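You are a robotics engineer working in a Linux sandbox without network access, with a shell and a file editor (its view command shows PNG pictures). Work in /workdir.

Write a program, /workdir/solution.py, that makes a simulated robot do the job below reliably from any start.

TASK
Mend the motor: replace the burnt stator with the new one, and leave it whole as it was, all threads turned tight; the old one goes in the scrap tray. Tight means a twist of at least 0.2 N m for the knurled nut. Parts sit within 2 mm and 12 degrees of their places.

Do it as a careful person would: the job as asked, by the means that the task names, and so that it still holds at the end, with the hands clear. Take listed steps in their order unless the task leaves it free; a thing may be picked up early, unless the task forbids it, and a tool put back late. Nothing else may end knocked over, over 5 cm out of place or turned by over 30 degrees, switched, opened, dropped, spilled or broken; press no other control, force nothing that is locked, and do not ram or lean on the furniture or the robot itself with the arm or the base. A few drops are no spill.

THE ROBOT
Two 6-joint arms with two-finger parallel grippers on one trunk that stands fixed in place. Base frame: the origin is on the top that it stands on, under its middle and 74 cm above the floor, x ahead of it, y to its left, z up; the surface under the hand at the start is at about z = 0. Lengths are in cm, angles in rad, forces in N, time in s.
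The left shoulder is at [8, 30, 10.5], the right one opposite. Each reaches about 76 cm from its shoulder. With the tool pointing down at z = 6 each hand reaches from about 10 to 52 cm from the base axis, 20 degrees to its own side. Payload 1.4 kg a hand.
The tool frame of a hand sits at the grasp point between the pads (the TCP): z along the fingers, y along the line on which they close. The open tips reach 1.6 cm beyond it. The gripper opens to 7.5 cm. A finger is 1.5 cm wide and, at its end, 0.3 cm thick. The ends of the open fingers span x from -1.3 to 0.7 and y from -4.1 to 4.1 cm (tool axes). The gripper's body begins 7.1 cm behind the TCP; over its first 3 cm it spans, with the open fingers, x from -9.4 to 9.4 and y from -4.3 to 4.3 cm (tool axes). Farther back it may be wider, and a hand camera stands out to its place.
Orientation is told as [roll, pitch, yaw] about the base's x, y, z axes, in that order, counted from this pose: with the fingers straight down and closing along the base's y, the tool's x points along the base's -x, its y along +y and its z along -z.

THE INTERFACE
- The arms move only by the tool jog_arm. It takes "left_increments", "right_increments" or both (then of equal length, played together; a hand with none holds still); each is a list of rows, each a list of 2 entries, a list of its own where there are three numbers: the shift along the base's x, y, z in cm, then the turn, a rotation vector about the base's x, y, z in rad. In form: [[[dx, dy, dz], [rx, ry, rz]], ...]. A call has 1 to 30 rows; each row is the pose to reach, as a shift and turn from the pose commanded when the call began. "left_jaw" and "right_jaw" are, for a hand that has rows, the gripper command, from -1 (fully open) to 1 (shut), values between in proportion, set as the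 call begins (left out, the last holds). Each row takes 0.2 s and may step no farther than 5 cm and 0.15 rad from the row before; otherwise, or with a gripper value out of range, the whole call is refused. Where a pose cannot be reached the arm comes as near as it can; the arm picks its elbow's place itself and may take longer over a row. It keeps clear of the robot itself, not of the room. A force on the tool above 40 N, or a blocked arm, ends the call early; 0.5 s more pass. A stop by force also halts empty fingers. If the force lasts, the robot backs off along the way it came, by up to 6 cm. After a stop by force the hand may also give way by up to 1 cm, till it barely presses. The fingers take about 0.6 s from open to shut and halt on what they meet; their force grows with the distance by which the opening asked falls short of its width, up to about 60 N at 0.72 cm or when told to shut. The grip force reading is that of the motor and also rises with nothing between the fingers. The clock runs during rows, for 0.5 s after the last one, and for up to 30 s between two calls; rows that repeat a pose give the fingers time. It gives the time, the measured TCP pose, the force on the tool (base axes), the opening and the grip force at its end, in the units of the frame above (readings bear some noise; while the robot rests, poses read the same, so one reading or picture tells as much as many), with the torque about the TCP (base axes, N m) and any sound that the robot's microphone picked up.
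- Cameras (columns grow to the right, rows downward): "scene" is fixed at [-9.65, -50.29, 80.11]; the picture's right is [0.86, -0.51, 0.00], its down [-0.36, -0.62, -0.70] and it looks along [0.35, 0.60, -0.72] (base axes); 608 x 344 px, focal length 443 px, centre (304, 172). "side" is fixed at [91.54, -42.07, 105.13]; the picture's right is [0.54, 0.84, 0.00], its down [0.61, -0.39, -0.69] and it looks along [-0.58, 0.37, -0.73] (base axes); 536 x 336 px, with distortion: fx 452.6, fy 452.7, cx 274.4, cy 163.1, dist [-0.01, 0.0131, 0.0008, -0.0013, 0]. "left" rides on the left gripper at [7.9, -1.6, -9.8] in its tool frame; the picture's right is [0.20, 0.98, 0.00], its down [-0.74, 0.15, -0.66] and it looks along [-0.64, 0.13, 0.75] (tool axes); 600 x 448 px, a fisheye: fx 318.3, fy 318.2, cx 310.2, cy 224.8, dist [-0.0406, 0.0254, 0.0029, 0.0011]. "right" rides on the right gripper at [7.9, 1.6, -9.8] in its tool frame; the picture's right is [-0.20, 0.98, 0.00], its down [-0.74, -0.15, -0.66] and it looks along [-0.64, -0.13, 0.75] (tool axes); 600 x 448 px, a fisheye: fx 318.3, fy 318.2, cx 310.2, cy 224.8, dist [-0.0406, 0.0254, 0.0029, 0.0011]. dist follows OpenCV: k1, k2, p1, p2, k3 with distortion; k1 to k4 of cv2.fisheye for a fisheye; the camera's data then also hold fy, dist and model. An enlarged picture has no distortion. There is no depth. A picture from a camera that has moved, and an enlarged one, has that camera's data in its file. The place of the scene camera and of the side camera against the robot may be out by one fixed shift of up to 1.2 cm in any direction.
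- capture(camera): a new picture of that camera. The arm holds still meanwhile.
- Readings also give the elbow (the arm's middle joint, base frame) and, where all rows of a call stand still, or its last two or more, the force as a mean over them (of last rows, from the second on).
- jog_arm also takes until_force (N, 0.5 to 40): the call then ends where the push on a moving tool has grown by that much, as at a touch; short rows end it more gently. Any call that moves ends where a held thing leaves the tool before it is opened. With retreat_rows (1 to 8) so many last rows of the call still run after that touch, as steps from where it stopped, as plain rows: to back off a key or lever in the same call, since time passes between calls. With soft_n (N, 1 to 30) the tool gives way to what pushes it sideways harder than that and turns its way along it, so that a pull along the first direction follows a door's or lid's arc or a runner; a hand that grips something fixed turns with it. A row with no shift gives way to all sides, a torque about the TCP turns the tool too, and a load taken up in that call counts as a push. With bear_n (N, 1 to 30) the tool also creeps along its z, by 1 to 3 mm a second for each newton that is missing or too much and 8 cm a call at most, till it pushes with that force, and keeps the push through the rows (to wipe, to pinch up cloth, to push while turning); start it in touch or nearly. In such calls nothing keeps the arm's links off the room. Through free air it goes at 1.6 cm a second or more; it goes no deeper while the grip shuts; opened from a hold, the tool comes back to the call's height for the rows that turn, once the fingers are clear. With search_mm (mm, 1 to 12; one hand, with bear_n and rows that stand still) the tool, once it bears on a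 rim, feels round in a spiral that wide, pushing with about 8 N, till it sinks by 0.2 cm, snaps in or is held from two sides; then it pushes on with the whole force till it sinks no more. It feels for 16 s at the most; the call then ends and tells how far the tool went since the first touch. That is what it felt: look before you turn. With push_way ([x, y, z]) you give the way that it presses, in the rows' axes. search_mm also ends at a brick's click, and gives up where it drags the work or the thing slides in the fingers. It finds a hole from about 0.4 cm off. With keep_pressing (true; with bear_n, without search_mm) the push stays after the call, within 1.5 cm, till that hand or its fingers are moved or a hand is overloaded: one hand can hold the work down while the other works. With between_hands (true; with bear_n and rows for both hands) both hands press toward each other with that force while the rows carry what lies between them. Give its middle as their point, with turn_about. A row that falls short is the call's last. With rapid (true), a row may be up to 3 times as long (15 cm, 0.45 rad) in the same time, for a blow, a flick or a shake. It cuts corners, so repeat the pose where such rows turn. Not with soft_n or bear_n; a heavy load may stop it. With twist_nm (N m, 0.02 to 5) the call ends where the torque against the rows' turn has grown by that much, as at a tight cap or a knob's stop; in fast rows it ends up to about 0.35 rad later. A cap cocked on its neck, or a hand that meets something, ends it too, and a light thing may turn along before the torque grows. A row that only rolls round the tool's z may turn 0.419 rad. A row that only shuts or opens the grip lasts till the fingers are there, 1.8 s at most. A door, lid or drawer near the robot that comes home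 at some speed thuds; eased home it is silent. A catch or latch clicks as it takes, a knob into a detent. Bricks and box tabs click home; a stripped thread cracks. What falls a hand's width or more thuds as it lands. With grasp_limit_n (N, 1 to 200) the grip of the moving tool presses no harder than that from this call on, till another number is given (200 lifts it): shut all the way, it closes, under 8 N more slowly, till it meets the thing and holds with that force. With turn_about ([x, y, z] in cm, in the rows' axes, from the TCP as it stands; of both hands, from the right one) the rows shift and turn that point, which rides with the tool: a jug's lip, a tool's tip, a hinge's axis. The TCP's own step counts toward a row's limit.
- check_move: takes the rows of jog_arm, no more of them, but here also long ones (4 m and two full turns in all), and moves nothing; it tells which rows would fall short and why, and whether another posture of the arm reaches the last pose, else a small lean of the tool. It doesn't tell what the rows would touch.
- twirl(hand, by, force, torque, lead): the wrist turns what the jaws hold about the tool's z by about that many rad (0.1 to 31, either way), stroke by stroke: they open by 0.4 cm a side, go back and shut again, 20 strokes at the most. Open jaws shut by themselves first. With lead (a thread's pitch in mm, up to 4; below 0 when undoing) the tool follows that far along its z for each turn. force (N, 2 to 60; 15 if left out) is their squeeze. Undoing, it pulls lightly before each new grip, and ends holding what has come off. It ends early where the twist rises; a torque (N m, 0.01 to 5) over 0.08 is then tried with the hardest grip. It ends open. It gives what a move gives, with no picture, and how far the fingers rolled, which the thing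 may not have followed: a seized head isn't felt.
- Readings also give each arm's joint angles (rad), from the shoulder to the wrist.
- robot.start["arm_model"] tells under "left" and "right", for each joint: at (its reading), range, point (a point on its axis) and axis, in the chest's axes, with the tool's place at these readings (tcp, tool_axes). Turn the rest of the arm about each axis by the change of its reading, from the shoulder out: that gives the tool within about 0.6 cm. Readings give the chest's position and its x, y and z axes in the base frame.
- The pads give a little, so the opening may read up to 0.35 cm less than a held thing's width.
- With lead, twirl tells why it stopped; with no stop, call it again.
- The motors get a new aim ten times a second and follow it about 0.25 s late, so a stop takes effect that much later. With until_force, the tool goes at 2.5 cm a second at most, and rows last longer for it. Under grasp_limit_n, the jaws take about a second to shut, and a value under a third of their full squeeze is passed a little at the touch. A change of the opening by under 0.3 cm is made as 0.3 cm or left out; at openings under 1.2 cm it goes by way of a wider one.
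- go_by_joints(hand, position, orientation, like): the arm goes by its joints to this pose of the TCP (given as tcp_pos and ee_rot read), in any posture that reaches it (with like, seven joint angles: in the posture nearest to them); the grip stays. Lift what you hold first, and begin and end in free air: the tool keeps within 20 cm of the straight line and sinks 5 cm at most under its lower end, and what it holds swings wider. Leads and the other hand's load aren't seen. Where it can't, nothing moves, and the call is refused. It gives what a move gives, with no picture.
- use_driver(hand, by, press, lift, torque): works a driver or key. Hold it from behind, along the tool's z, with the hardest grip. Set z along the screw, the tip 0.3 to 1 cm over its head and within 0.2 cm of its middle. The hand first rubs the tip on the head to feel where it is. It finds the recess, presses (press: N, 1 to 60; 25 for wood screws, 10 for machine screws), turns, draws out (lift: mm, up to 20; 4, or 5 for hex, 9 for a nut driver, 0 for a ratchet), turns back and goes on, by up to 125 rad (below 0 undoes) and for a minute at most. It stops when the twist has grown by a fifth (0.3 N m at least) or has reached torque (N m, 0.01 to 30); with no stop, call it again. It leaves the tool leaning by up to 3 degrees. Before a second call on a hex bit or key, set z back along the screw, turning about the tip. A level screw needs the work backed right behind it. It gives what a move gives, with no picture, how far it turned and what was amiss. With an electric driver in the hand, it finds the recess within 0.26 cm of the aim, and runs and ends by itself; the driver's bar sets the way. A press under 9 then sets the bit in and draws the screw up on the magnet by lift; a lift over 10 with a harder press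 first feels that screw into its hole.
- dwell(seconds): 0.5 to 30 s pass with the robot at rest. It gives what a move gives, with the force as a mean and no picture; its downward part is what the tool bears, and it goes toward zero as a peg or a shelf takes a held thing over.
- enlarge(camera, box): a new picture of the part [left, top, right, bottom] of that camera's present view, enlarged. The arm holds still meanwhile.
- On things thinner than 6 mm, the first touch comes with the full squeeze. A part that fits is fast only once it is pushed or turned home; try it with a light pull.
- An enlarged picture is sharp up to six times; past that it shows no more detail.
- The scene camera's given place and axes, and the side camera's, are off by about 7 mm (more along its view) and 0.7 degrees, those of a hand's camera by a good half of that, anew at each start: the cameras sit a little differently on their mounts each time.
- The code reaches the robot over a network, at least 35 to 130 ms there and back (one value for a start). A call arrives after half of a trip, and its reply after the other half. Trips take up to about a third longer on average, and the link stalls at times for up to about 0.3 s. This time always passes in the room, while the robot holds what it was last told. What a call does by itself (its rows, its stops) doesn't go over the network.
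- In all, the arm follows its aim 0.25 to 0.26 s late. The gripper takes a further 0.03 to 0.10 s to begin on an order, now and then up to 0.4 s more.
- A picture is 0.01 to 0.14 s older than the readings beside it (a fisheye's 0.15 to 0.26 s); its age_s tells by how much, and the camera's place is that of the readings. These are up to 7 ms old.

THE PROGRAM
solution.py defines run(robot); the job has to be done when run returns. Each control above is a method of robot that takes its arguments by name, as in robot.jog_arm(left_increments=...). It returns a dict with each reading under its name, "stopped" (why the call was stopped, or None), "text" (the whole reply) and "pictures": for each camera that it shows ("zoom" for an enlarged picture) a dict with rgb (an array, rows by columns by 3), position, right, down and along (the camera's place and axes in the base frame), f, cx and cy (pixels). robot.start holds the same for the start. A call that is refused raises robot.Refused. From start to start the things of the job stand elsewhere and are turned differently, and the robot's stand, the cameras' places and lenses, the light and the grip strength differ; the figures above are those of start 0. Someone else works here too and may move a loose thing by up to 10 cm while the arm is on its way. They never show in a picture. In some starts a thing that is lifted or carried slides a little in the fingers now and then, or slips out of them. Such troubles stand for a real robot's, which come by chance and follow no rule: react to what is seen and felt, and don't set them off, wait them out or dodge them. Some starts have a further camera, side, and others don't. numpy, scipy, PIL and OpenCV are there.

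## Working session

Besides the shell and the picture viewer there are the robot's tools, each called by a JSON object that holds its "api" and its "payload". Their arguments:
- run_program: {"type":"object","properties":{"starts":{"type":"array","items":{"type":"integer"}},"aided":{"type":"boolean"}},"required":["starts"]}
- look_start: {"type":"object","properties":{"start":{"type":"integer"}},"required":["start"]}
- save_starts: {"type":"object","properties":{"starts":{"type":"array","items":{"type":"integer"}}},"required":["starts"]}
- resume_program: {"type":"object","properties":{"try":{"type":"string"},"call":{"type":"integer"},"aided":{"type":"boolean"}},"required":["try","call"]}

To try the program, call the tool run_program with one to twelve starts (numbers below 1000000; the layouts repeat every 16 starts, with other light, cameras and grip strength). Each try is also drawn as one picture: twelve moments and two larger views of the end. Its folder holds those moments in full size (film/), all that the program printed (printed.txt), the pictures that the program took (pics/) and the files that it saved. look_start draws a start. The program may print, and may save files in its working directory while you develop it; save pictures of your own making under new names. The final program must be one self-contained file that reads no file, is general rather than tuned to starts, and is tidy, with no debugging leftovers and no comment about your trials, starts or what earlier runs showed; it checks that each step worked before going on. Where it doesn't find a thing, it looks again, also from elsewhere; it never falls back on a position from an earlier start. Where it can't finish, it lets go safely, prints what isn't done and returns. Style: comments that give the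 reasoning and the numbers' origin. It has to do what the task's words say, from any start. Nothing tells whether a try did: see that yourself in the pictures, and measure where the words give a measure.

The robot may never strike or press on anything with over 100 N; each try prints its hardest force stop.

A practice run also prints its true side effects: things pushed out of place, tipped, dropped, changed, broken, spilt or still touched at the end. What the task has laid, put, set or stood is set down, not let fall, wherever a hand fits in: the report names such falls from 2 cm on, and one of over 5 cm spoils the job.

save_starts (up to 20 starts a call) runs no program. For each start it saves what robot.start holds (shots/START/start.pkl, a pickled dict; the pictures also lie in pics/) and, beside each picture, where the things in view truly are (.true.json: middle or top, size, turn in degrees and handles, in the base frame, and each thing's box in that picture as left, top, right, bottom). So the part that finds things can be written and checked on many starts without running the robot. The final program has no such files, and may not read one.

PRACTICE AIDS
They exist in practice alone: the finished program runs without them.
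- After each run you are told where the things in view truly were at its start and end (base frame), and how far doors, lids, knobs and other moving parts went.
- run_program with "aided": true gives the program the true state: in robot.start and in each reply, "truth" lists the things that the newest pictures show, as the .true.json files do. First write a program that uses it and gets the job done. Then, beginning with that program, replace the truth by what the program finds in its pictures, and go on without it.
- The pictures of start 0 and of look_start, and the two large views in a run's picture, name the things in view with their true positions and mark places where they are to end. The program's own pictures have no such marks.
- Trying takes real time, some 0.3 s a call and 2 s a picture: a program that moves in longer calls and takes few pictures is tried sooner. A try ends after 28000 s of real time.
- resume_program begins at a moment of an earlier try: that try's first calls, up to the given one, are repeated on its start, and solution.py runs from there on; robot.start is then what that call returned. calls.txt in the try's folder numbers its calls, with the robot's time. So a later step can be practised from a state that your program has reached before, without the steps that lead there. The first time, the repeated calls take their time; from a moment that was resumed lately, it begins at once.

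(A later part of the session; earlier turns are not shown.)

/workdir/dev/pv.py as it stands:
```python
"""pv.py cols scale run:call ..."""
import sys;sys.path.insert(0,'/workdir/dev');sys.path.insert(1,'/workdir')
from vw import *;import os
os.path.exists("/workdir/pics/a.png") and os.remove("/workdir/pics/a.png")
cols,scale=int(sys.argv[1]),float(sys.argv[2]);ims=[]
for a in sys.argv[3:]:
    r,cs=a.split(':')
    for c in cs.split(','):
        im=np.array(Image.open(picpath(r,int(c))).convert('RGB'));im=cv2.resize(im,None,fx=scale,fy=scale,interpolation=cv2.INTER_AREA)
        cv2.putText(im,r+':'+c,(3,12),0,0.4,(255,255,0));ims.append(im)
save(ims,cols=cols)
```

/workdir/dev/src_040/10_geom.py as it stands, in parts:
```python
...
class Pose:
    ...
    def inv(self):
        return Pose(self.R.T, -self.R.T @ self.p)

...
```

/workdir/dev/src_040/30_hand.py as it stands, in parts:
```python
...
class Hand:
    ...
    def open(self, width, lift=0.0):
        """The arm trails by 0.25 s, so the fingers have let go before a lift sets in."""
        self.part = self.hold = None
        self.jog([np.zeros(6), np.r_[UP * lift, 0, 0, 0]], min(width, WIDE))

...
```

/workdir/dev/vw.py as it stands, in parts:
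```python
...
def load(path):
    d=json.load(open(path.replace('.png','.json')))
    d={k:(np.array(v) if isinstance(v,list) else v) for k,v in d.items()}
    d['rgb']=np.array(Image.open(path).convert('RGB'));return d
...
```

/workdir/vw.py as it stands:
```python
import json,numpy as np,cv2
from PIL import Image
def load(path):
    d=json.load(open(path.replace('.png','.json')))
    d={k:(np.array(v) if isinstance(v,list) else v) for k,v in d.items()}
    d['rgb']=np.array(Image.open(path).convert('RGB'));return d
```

{"api": "run_program", "payload": {"starts": [316,317,318,319,320,321,322,323,324,325,326,327], "aided": false}}

```text
start 316: the program ran to its end; ended at 1129 s after 954 calls; force stops 0; side effects: none; picture: runs/042_start316/film.png
truly, at the start (base frame, cm): new stator middle [32.8, 3.9, 1.1], turned 61.0 degrees; brass spacer middle [38.2, 15.6, 7.0], turned -135.0 degrees; purple rotor bell middle [38.2, 15.6, 6.1], turned -135.0 degrees; red collar middle [38.2, 15.6, 8.7], turned -135.0 degrees; knurled nut middle [38.2, 15.6, 9.8], turned -135.0 degrees; burnt stator middle [38.2, 15.6, 5.4], turned -135.0 degrees; mend scrap top [21.4, -13.4, 0.4], turned -138.0 degrees; scrap tray middle [21.4, -13.4, 1.1], turned -138.0 degrees; leaflet middle [59.7, 5.0, 13.3], turned -131.0 degrees
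truly, at the end (base frame, cm): new stator middle [38.2, 15.6, 5.4], turned -137.0 degrees; brass spacer middle [38.2, 15.5, 7.0], turned -147.0 degrees; purple rotor bell middle [38.1, 15.6, 6.1], turned -139.0 degrees; red collar middle [38.2, 15.6, 8.7], turned -167.0 degrees; knurled nut middle [38.2, 15.6, 9.8], turned 15.0 degrees; burnt stator middle [22.2, -13.9, 1.5], turned -150.0 degrees; mend scrap top [21.4, -13.4, 0.4], turned -138.0 degrees; scrap tray middle [21.4, -13.4, 1.1], turned -138.0 degrees

start 317: the program ran to its end; ended at 1134 s after 1033 calls; force stops 0; side effects: none; picture: runs/042_start317/film.png
truly, at the start (base frame, cm): new stator middle [36.8, 8.7, 1.1], turned -120.0 degrees; brass spacer middle [36.0, 23.0, 7.0], turned -90.0 degrees; purple rotor bell middle [36.0, 23.0, 6.1], turned -90.0 degrees; red collar middle [36.0, 23.0, 8.7], turned -90.0 degrees; knurled nut middle [36.0, 23.0, 9.8], turned -90.0 degrees; burnt stator middle [36.0, 23.0, 5.4], turned -90.0 degrees; mend scrap top [23.2, -7.2, 0.4], turned -92.0 degrees; leaflet middle [55.1, 32.4, 13.3], turned -89.0 degrees; scrap tray middle [23.2, -7.2, 1.1], turned -92.0 degrees
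truly, at the end (base frame, cm): new stator middle [36.0, 23.0, 5.4], turned -93.0 degrees; brass spacer middle [36.0, 23.0, 7.0], turned -102.0 degrees; purple rotor bell middle [36.0, 23.0, 6.1], turned -90.0 degrees; red collar middle [36.0, 22.9, 8.7], turned -118.0 degrees; knurled nut middle [36.0, 23.0, 9.8], turned 61.0 degrees; burnt stator middle [23.6, -7.1, 1.5], turned 150.0 degrees; mend scrap top [23.2, -7.2, 0.4], turned -92.0 degrees; leaflet middle [55.1, 32.4, 13.3], turned -89.0 degrees; scrap tray middle [23.2, -7.2, 1.1], turned -92.0 degrees

start 318: the program ran to its end; ended at 1187 s after 922 calls; force stops 0; side effects: none; picture: runs/042_start318/film.png
truly, at the start (base frame, cm): new stator middle [38.3, -8.6, 1.1], turned -130.0 degrees; brass spacer middle [31.0, 8.0, 7.0], turned -90.0 degrees; purple rotor bell middle [31.0, 8.0, 6.1], turned -90.0 degrees; red collar middle [31.0, 8.0, 8.7], turned -90.0 degrees; knurled nut middle [31.0, 8.0, 9.8], turned -90.0 degrees; burnt stator middle [31.0, 8.0, 5.4], turned -90.0 degrees; mend scrap top [19.0, -12.2, 0.4], turned -101.0 degrees; leaflet middle [49.8, 18.1, 13.3], turned -88.0 degrees; scrap tray middle [19.0, -12.2, 1.1], turned -101.0 degrees
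truly, at the end (base frame, cm): new stator middle [31.0, 8.0, 5.4], turned -92.0 degrees; brass spacer middle [31.0, 8.0, 7.0], turned -100.0 degrees; purple rotor bell middle [31.0, 8.0, 6.1], turned -89.0 degrees; red collar middle [31.0, 8.0, 8.7], turned -116.0 degrees; knurled nut middle [31.0, 8.0, 9.8], turned 51.0 degrees; burnt stator middle [19.3, -12.1, 1.5], turned -178.0 degrees; mend scrap top [19.0, -12.2, 0.4], turned -101.0 degrees; scrap tray middle [19.0, -12.2, 1.1], turned -101.0 degrees; leaflet middle [49.8, 18.1, 13.3], turned -88.0 degrees

start 319: the program ran to its end; ended at 1107 s after 947 calls; force stops 0; side effects: none; picture: runs/042_start319/film.png
truly, at the start (base frame, cm): new stator middle [24.8, 21.0, 1.1], turned -124.0 degrees; brass spacer middle [36.0, 18.0, 7.0], turned -90.0 degrees; purple rotor bell middle [36.0, 18.0, 6.1], turned -90.0 degrees; red collar middle [36.0, 18.0, 8.7], turned -90.0 degrees; knurled nut middle [36.0, 18.0, 9.8], turned -90.0 degrees; burnt stator middle [36.0, 18.0, 5.4], turned -90.0 degrees; mend scrap top [38.2, -17.5, 0.4], turned -80.0 degrees; scrap tray middle [38.2, -17.5, 1.1], turned -80.0 degrees; leaflet middle [55.9, 21.9, 13.3], turned -101.0 degrees
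truly, at the end (base frame, cm): new stator middle [36.0, 18.0, 5.4], turned -92.0 degrees; brass spacer middle [36.0, 18.0, 7.0], turned -102.0 degrees; purple rotor bell middle [36.0, 18.0, 6.1], turned -91.0 degrees; red collar middle [36.0, 18.0, 8.7], turned -118.0 degrees; knurled nut middle [36.0, 18.0, 9.8], turned 52.0 degrees; burnt stator middle [38.3, -17.6, 1.5], turned -149.0 degrees; mend scrap top [38.2, -17.5, 0.4], turned -80.0 degrees; scrap tray middle [38.2, -17.5, 1.1], turned -80.0 degrees; leaflet middle [55.9, 21.9, 13.3], turned -101.0 degrees

start 320: the program ran to its end; ended at 1021 s after 878 calls; force stops 0; side effects: none; picture: runs/042_start320/film.png
truly, at the start (base frame, cm): new stator middle [37.6, -2.0, 1.1], turned -40.0 degrees; brass spacer middle [31.0, 13.0, 7.0], turned -90.0 degrees; purple rotor bell middle [31.0, 13.0, 6.1], turned -90.0 degrees; red collar middle [31.0, 13.0, 8.7], turned -90.0 degrees; knurled nut middle [31.0, 13.0, 9.8], turned -90.0 degrees; burnt stator middle [31.0, 13.0, 5.4], turned -90.0 degrees; mend scrap top [20.3, -16.9, 0.4], turned -101.0 degrees; leaflet middle [54.0, 15.5, 13.3], turned -86.0 degrees; scrap tray middle [20.3, -16.9, 1.1], turned -101.0 degrees
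truly, at the end (base frame, cm): new stator middle [31.0, 13.0, 5.4], turned -94.0 degrees; brass spacer middle [31.0, 12.9, 7.0], turned -101.0 degrees; purple rotor bell middle [31.0, 13.0, 6.1], turned -87.0 degrees; red collar middle [31.0, 13.0, 8.7], turned -114.0 degrees; knurled nut middle [31.0, 13.0, 9.8], turned 2.0 degrees; burnt stator middle [20.3, -16.9, 1.5], turned -179.0 degrees; mend scrap top [20.3, -16.9, 0.4], turned -101.0 degrees; scrap tray middle [20.3, -16.9, 1.1], turned -101.0 degrees; leaflet middle [54.0, 15.5, 13.3], turned -86.0 degrees

start 321: the program ran to its end; ended at 1141 s after 984 calls; force stops 0; side effects: none; picture: runs/042_start321/film.png
truly, at the start (base frame, cm): new stator middle [35.5, 25.0, 1.1], turned -179.0 degrees; brass spacer middle [31.0, 13.0, 7.0], turned -90.0 degrees; purple rotor bell middle [31.0, 13.0, 6.1], turned -90.0 degrees; red collar middle [31.0, 13.0, 8.7], turned -90.0 degrees; knurled nut middle [31.0, 13.0, 9.8], turned -90.0 degrees; burnt stator middle [31.0, 13.0, 5.4], turned -90.0 degrees; mend scrap top [27.8, -15.6, 0.4], turned 2.0 degrees; scrap tray middle [27.8, -15.6, 1.1], turned 2.0 degrees; leaflet middle [56.0, 10.4, 13.3], turned -91.0 degrees
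truly, at the end (base frame, cm): new stator middle [31.0, 13.0, 5.4], turned -92.0 degrees; brass spacer middle [31.0, 13.0, 7.0], turned -102.0 degrees; purple rotor bell middle [31.0, 13.0, 6.1], turned -92.0 degrees; red collar middle [31.0, 13.0, 8.7], turned -120.0 degrees; knurled nut middle [31.0, 13.0, 9.8], turned 39.0 degrees; burnt stator middle [28.3, -16.1, 1.5], turned -119.0 degrees; mend scrap top [27.8, -15.6, 0.4], turned 2.0 degrees; scrap tray middle [27.8, -15.6, 1.1], turned 2.0 degrees

start 322: the program ran to its end; ended at 1112 s after 923 calls; force stops 0; side effects: none; picture: runs/042_start322/film.png
truly, at the start (base frame, cm): new stator middle [37.8, 5.7, 1.1], turned -178.0 degrees; brass spacer middle [36.0, 18.0, 7.0], turned -90.0 degrees; purple rotor bell middle [36.0, 18.0, 6.1], turned -90.0 degrees; red collar middle [36.0, 18.0, 8.7], turned -90.0 degrees; knurled nut middle [36.0, 18.0, 9.8], turned -90.0 degrees; burnt stator middle [36.0, 18.0, 5.4], turned -90.0 degrees; mend scrap top [35.7, -16.4, 0.4], turned -79.0 degrees; leaflet middle [57.1, 33.0, 13.3], turned -93.0 degrees; scrap tray middle [35.7, -16.4, 1.1], turned -79.0 degrees
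truly, at the end (base frame, cm): new stator middle [36.0, 18.0, 5.4], turned -93.0 degrees; brass spacer middle [36.0, 18.0, 7.0], turned -102.0 degrees; purple rotor bell middle [36.0, 18.0, 6.1], turned -90.0 degrees; red collar middle [36.0, 18.0, 8.7], turned -120.0 degrees; knurled nut middle [36.0, 18.0, 9.8], turned 55.0 degrees; burnt stator middle [35.9, -16.5, 1.5], turned -150.0 degrees; mend scrap top [35.7, -16.4, 0.4], turned -79.0 degrees; scrap tray middle [35.7, -16.4, 1.1], turned -79.0 degrees; leaflet middle [57.1, 33.0, 13.3], turned -93.0 degrees

start 323: the program ran to its end; ended at 1038 s after 879 calls; force stops 0; side effects: none; picture: runs/042_start323/film.png
truly, at the start (base frame, cm): new stator middle [44.8, 28.4, 1.1], turned -99.0 degrees; brass spacer middle [36.0, 18.0, 7.0], turned -90.0 degrees; purple rotor bell middle [36.0, 18.0, 6.1], turned -90.0 degrees; red collar middle [36.0, 18.0, 8.7], turned -90.0 degrees; knurled nut middle [36.0, 18.0, 9.8], turned -90.0 degrees; burnt stator middle [36.0, 18.0, 5.4], turned -90.0 degrees; mend scrap top [28.9, -17.6, 0.4], turned -77.0 degrees; scrap tray middle [28.9, -17.6, 1.1], turned -77.0 degrees; leaflet middle [61.2, 24.4, 13.3], turned -90.0 degrees
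truly, at the end (base frame, cm): new stator middle [36.0, 18.0, 5.4], turned -94.0 degrees; brass spacer middle [36.1, 18.0, 7.0], turned -100.0 degrees; purple rotor bell middle [36.0, 18.0, 6.1], turned -87.0 degrees; red collar middle [36.0, 18.0, 8.7], turned -112.0 degrees; knurled nut middle [36.0, 18.0, 9.8], turned 45.0 degrees; burnt stator middle [28.9, -17.8, 1.5], turned -150.0 degrees; mend scrap top [28.9, -17.6, 0.4], turned -77.0 degrees; scrap tray middle [28.9, -17.6, 1.1], turned -77.0 degrees; leaflet middle [61.2, 24.4, 13.3], turned -90.0 degrees

start 324: the program ran to its end; ended at 1131 s after 1011 calls; force stops 0; side effects: none; picture: runs/042_start324/film.png
truly, at the start (base frame, cm): new stator middle [38.2, -4.9, 1.1], turned 112.0 degrees; brass spacer middle [31.0, 13.0, 7.0], turned -90.0 degrees; purple rotor bell middle [31.0, 13.0, 6.1], turned -90.0 degrees; red collar middle [31.0, 13.0, 8.7], turned -90.0 degrees; knurled nut middle [31.0, 13.0, 9.8], turned -90.0 degrees; burnt stator middle [31.0, 13.0, 5.4], turned -90.0 degrees; mend scrap top [21.8, -10.7, 0.4], turned -73.0 degrees; leaflet middle [54.8, 9.5, 13.3], turned -85.0 degrees; scrap tray middle [21.8, -10.7, 1.1], turned -73.0 degrees
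truly, at the end (base frame, cm): new stator middle [31.0, 13.0, 5.4], turned -89.0 degrees; brass spacer middle [31.0, 13.0, 7.0], turned -103.0 degrees; purple rotor bell middle [31.0, 13.0, 6.1], turned -91.0 degrees; red collar middle [31.0, 13.0, 8.7], turned -118.0 degrees; knurled nut middle [31.0, 13.0, 9.8], turned 25.0 degrees; burnt stator middle [21.7, -10.9, 1.5], turned 150.0 degrees; mend scrap top [21.8, -10.7, 0.4], turned -73.0 degrees; scrap tray middle [21.8, -10.7, 1.1], turned -73.0 degrees

start 325: the program ran to its end; ended at 1120 s after 921 calls; force stops 0; side effects: none; picture: runs/042_start325/film.png
truly, at the start (base frame, cm): new stator middle [37.3, 4.8, 1.1], turned 90.0 degrees; brass spacer middle [36.0, 18.0, 7.0], turned -90.0 degrees; purple rotor bell middle [36.0, 18.0, 6.1], turned -90.0 degrees; red collar middle [36.0, 18.0, 8.7], turned -90.0 degrees; knurled nut middle [36.0, 18.0, 9.8], turned -90.0 degrees; burnt stator middle [36.0, 18.0, 5.4], turned -90.0 degrees; mend scrap top [37.9, -10.3, 0.4], turned -8.0 degrees; leaflet middle [56.2, 24.2, 13.3], turned -91.0 degrees; scrap tray middle [37.9, -10.3, 1.1], turned -8.0 degrees
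truly, at the end (base frame, cm): new stator middle [36.0, 18.0, 5.4], turned -93.0 degrees; brass spacer middle [36.0, 18.0, 7.0], turned -102.0 degrees; purple rotor bell middle [36.0, 18.0, 6.1], turned -90.0 degrees; red collar middle [36.0, 18.0, 8.7], turned -119.0 degrees; knurled nut middle [36.0, 18.0, 9.8], turned 48.0 degrees; burnt stator middle [37.9, -10.3, 1.5], turned -120.0 degrees; mend scrap top [37.9, -10.3, 0.4], turned -8.0 degrees; leaflet middle [56.2, 24.2, 13.3], turned -91.0 degrees; scrap tray middle [37.9, -10.3, 1.1], turned -8.0 degrees

start 326: the program ran to its end; ended at 1195 s after 1020 calls; force stops 0; side effects: none; picture: runs/042_start326/film.png
truly, at the start (base frame, cm): new stator middle [45.3, 12.4, 1.1], turned 69.0 degrees; brass spacer middle [36.0, 18.0, 7.0], turned -90.0 degrees; purple rotor bell middle [36.0, 18.0, 6.1], turned -90.0 degrees; red collar middle [36.0, 18.0, 8.7], turned -90.0 degrees; knurled nut middle [36.0, 18.0, 9.8], turned -90.0 degrees; burnt stator middle [36.0, 18.0, 5.4], turned -90.0 degrees; mend scrap top [41.1, -7.0, 0.4], turned 162.0 degrees; leaflet middle [60.9, 23.0, 13.3], turned -90.0 degrees; scrap tray middle [41.1, -7.0, 1.1], turned 162.0 degrees
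truly, at the end (base frame, cm): new stator middle [36.0, 18.0, 5.4], turned -92.0 degrees; brass spacer middle [36.0, 18.0, 7.0], turned -102.0 degrees; purple rotor bell middle [36.0, 18.0, 6.1], turned -92.0 degrees; red collar middle [36.0, 18.0, 8.7], turned -121.0 degrees; knurled nut middle [36.0, 18.0, 9.8], turned 47.0 degrees; burnt stator middle [40.7, -7.7, 1.5], turned -149.0 degrees; mend scrap top [41.1, -7.0, 0.4], turned 162.0 degrees; scrap tray middle [41.1, -7.0, 1.1], turned 162.0 degrees; leaflet middle [60.9, 23.0, 13.3], turned -90.0 degrees

start 327: the program ran to its end; ended at 1092 s after 952 calls; force stops 0; side effects: none; picture: runs/042_start327/film.png
truly, at the start (base frame, cm): new stator middle [28.0, -3.6, 1.1], turned 121.0 degrees; purple rotor bell middle [36.0, 8.0, 6.1], turned -90.0 degrees; red collar middle [36.0, 8.0, 8.7], turned -90.0 degrees; knurled nut middle [36.0, 8.0, 9.8], turned -90.0 degrees; burnt stator middle [36.0, 8.0, 5.4], turned -90.0 degrees; mend scrap top [37.9, -26.4, 0.4], turned -70.0 degrees; scrap tray middle [37.9, -26.4, 1.1], turned -70.0 degrees; leaflet middle [54.0, 21.8, 13.3], turned -89.0 degrees
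truly, at the end (base frame, cm): new stator middle [36.0, 8.0, 5.4], turned -93.0 degrees; brass spacer middle [36.0, 8.0, 7.0], turned -103.0 degrees; purple rotor bell middle [36.0, 8.0, 6.1], turned -92.0 degrees; red collar middle [36.0, 8.0, 8.7], turned -121.0 degrees; knurled nut middle [36.0, 8.0, 9.8], turned 48.0 degrees; burnt stator middle [38.3, -26.3, 1.5], turned 179.0 degrees; mend scrap top [37.9, -26.4, 0.4], turned -70.0 degrees; scrap tray middle [37.9, -26.4, 1.1], turned -70.0 degrees; leaflet middle [54.0, 21.8, 13.3], turned -89.0 degrees
```

```bash
cd /workdir; cat runs/042_start*/printed.txt | wc -c; cat > dev/unplanned.py <<'E'
"""unplanned.py RUN : captures that are not part of the usual flow (searches), from calls.txt and camera places"""
import sys,glob,json,re,os,numpy as np
def caps(d):
    calls=[l.split() for l in open(d+'/calls.txt')];kind=[c[3] for c in calls];out=[]
    files=sorted((f for f in glob.glob(d+'/pics/*.json') if not os.path.basename(f).startswith('000_')),key=lambda f:int(os.path.basename(f).split('_')[0]))
    idx=[i for i,k in enumerate(kind) if k in('capture','enlarge')]
    assert len(files)==len(idx),(d,len(files),len(idx))
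    for f,i in zip(files,idx):
        if kind[i]!='capture': continue
        j=json.load(open(f));side=f.split('_')[-1][:-5];s=1 if side=='left' else -1
        A=np.array([[.2*s,.98,0],[-.74,.15*s,-.66],[-.64,.13*s,.75]]).T
        R=np.array([j['right'],j['down'],j['along']]).T@np.linalg.inv(A)
        tips=np.array(j['position'])+R@(np.array([0,0,1.6])-[7.9,-1.6*s,-9.8])
        out.append((i+1,float(calls[i][1]),side[0],tips,kind[i-1][0],kind[i+1][0] if i+1<len(kind) else '-'))
    return out,float(calls[-1][1])
for d in sorted(glob.glob('/workdir/runs/'+sys.argv[1]+'_start*')):
    C,end=caps(d);m=np.median([c[3][:2] for c in C],axis=0)
    t0=min(c[1] for c in C if np.linalg.norm(c[3][:2]-m)<1.5)
    odd=[]
    for n,t,h,p,a,b in C:
        at=np.linalg.norm(p[:2]-m)<1.8
        if t<=t0 or t>end-40 and not at: continue
        if at and b=='e' or not at and a=='e' and b=='j': continue
        odd.append(f"{n}{h}{a}{b}{'M' if at else ''}z{p[2]:.0f}")
    log=d+'/log.txt';known=''
    if os.path.exists(log): known=' <> '+' '.join(l.split()[0][1:]+l.split()[2][:2]+l.split()[3][:3] for l in open(log) if re.search('SLIPPED|SEEK',l) and float(l.split()[1][:-2])>t0)
    print(d.split('/')[-1],' '.join(odd)[:200],known)
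E
python3 dev/unplanned.py 037; python3 dev/unplanned.py 041; python3 dev/unplanned.py 042
```

```text
0
037_start266 289rjjz16 409ljez13 413ljez16  <> 406SEspa
037_start277 322rjjz13 578ljez13  <> 575SEcol
037_start283 324rjjz14  <> 
037_start284 318rjjz16  <> 
037_start285 303rjjz16 306reez13 346leez13  <> 305SEbur 345SEnew
037_start286 300rjjz15  <> 
037_start287 318rjjz14  <> 
037_start288 290rjjz16 300rjez13  <> 298SEbur
037_start289 331rjjz16  <> 
037_start290 321rjjz14  <> 
037_start291 351rjjz16  <> 
037_start292 306rjjz15  <> 
041_start304 286rjjz16 
041_start305 324rjjz16 
041_start306 337rjjz13 
041_start307 302rjjz16 
041_start308 308rjjz15 
041_start309 306rjjz14 
041_start310 302rjjz14 310rjez13 315rjez14 
041_start311 310rjjz14 479ljez12 
041_start312 314rjjz13 
041_start313 299rjjz13 
041_start314 305rjjz16 353ljez12 
041_start315 335rjjz14 518ljez12 
042_start316 315rjjz16 
042_start317 308rjjz16 311reez13 352leez13 
042_start318 323rjjz16 
042_start319 303rjjz14 
042_start320 304rjjz16 
042_start321 324rjjz15 
042_start322 317rjjz14 
042_start323 316rjjz16 
042_start324 223ljjMz12 328rjjz15 
042_start325 314rjjz13 
042_start326 324rjjz14 
042_start327 320rjjz14 363ljez13 
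```

```bash
cd /workdir; python3 dev/unplanned.py 035 | grep SL; python3 dev/unplanned.py 036 | grep SL; python3 - <<'E'
for r,n in (('041_start310',310),('041_start310',315),('041_start311',479),('041_start314',353),('041_start315',518),('042_start317',311),('042_start317',352),('042_start324',223),('042_start327',363),('037_start266',409),('037_start277',578),('037_start288',300)):
    C=[l.split() for l in open(f'runs/{r}/calls.txt')]
    print(r,n,' '.join(('*' if i==n-1 else '')+C[i][3][0]+('%.1f'%(float(C[i][1])-float(C[i-1][1])) if C[i][3][0]=='j' else '') for i in range(n-15,n+5)))
E
```

```text
035_start268 310rjjz16 333rjez13 336rjjz16 391ljez12 974ldjMz10 977ldjMz10 980ldjMz10 983ldjMz10 986ldjMz10 989ldjMz10 992ldjMz10 995ldjMz10 998ldjMz10 1001ldjMz10 1004ldjMz10 1007ldjMz10 1019ldjMz10 1022ldjMz10 1  <> 330SLbur 331SEbur 388SLnew 389SEnew
035_start269 309rjjz16 312reez13 337rjez13 344rjez16 350rjez14 357rjez16 364rjez14 371rjez16 378ljjz16 380ljjz16 383ljez14 390rjez16 393rjez15 400ljez16 403ljez16 407ljez16 414rjez16 419rjez16 425rjjz14 428rjez16   <> 311SEbur 333SLbur 334SEbur 427SEbur 505SEbur 547SEnew
035_start270 301rjjz15 309rjez12 333rjez13 337rjjz15 964ldjMz9 967ldjMz9 970ldjMz9 973ldjMz9 976ldjMz10 979ldjMz9 982ldjMz9 985ldjMz10 988ldjMz10 991ldjMz10 994ldjMz10 997ldjMz10 1009ldjMz10 1012ldjMz10 1015ldjMz1  <> 306SEbur 330SLbur 331SEbur
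036_start279 309rjjz14 350ljez12 405ljez12  <> 348SEnew 402SLnew 403SEnew
036_start280 286ljez13 292ljez15 299ljez13 305ljez15 309rjez15 316rjez16 321rjez14 329ljez15 333ljez16 338ljez15 342rjez16 347rjez16 353rjjz16 357ljez15 362ljez15 366ljez15 373rjez14 380rjez13 413rjjz14  <> 284SLbur 285SEbur 379SEbur
036_start282 285rjjz14 572ljez12  <> 569SLnut 570SEnut
041_start310 310 j1.2 j1.4 e j1.9 j5.4 j5.1 c j4.8 e j2.2 j0.8 e j2.0 j0.8 *c e e e j3.7 c
041_start310 315 j5.1 c j4.8 e j2.2 j0.8 e j2.0 j0.8 c e e e j3.7 *c e j3.6 e j2.1 j0.8
041_start311 479 j1.2 j1.2 c e c e j1.4 j4.3 e j2.0 j0.8 e j1.7 j0.8 *c e j3.5 j0.7 e j2.0
041_start314 353 j0.7 j1.2 j1.4 e j2.0 j3.2 j6.0 e j2.2 j0.8 j0.7 j0.8 e j1.9 *c e j2.2 j0.8 e j2.1
041_start315 518 e j1.2 j1.1 j1.2 c e j1.4 j4.0 e j2.0 j0.8 e j1.7 j0.8 *c e j2.2 e j1.9 j0.8
042_start317 311 j0.8 j0.8 j0.7 j0.8 j1.2 j1.4 e j1.9 j4.8 j0.8 j4.2 c j2.9 e *c e j2.4 e j2.2 j0.8
042_start317 352 j0.8 j0.8 j0.8 j0.8 j0.7 j0.8 j1.2 j1.3 e j2.1 j4.6 j0.9 j4.8 e *c e j2.5 e j2.1 e
042_start324 223 j0.9 c e j1.6 j0.8 j0.8 j0.7 j0.8 j0.7 j0.8 j1.8 j3.4 j1.0 j1.4 *c j2.1 c e j1.7 c
042_start327 363 e j2.0 j3.4 j0.8 j6.4 j0.8 e j2.1 j0.7 j0.8 j0.8 j0.8 e j1.9 *c e j2.4 e j2.2 j0.7
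037_start266 409 j1.1 j1.2 j1.3 c e j1.6 j4.2 j0.7 e j2.4 j0.7 e j2.1 j0.8 *c e e j3.4 c e
037_start277 578 e j1.2 j1.2 j1.8 c e j1.3 j3.5 e j2.7 j0.7 e j2.4 j0.9 *c e j3.0 j0.8 e j2.5
037_start288 300 e j2.0 j5.6 j5.8 c j4.1 j0.8 e j2.1 j0.8 j0.8 j0.8 e j2.0 *c e j2.8 j0.8 e j2.2
```

```bash
cd /workdir; python3 dev/pv.py 6 0.36 042_start324:211,212,223,225,226,228 041_start310:304,307,310,315,316,318 041_start311:473,476,479 041_start314:346,351,353 041_start315:512,515,518 042_start327:356,361,363 042_start317:310,311,312,351,352,353
```

```text
Traceback (most recent call last):
  File "/workdir/dev/pv.py", line 9, in <module>
    im=np.array(Image.open(picpath(r,int(c))).convert('RGB'));im=cv2.resize(im,None,fx=scale,fy=scale,interpolation=cv2.INTER_AREA)
                           ~~~~~~~^^^^^^^^^^
  File "/workdir/dev/vw.py", line 27, in picpath
    return pics[calls.index(call)]
                ~~~~~~~~~~~^^^^^^
ValueError: 212 is not in list
```

View /workdir/pics/a.png

```text
The path /workdir/pics/a.png does not exist. Please provide a valid path.
```

```bash
cd /workdir; python3 dev/pv.py 6 0.36 042_start324:211,223,225,226 041_start310:304,307,310,315,316 041_start311:473,476,479 041_start314:346,351,353 041_start315:512,515,518 042_start327:356,361,363 042_start317:310,311,351,352 && ls pics/a.png
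```

```text
Traceback (most recent call last):
  File "/workdir/dev/pv.py", line 9, in <module>
    im=np.array(Image.open(picpath(r,int(c))).convert('RGB'));im=cv2.resize(im,None,fx=scale,fy=scale,interpolation=cv2.INTER_AREA)
                           ~~~~~~~^^^^^^^^^^
  File "/workdir/dev/vw.py", line 27, in picpath
    return pics[calls.index(call)]
                ~~~~~~~~~~~^^^^^^
ValueError: 356 is not in list
```

```bash
cd /workdir; python3 dev/pv.py 6 0.36 042_start324:211,223,225,226 041_start310:304,307,310,315,316 041_start311:473,476,479 041_start314:346,351,353 041_start315:512,515,518 042_start327:355,361,363 042_start317:310,311,351,352 && ls pics/a.png
```

```text
pics/a.png
```

View /workdir/pics/a.png

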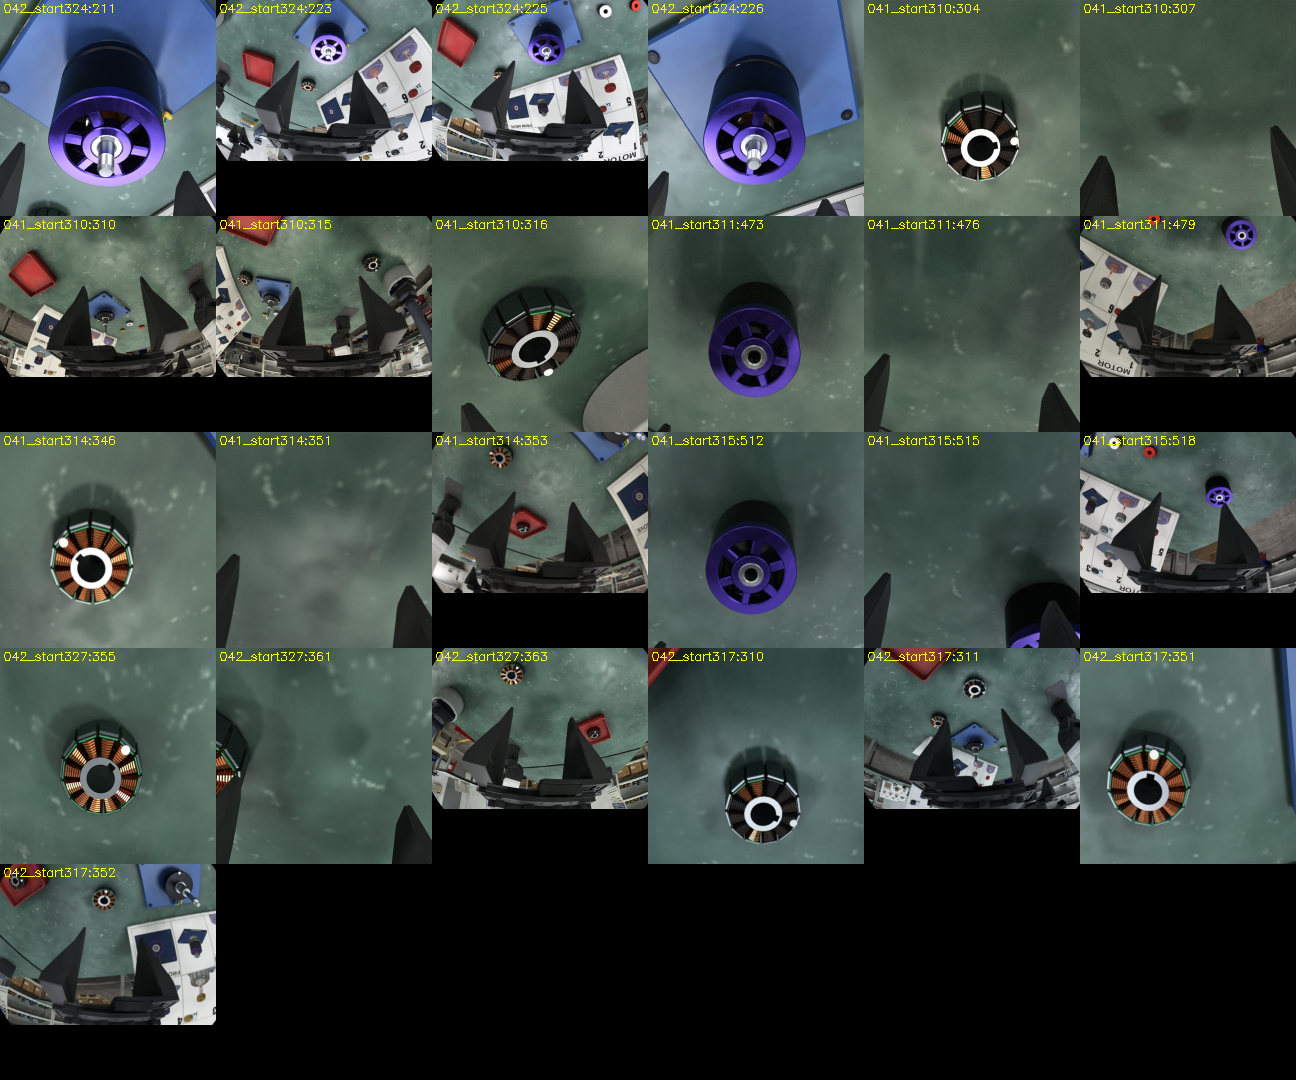

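```bash
cd /workdir; cmp solution.py runs/042_start327/solution.py && cmp solution.py runs/041_start304/solution.py && echo same; grep -nEi "truth|pickle|trial|start [0-9]|#D|open\(['\"]" solution.py; wc -l solution.py
```

```text
same
1914 solution.py
```

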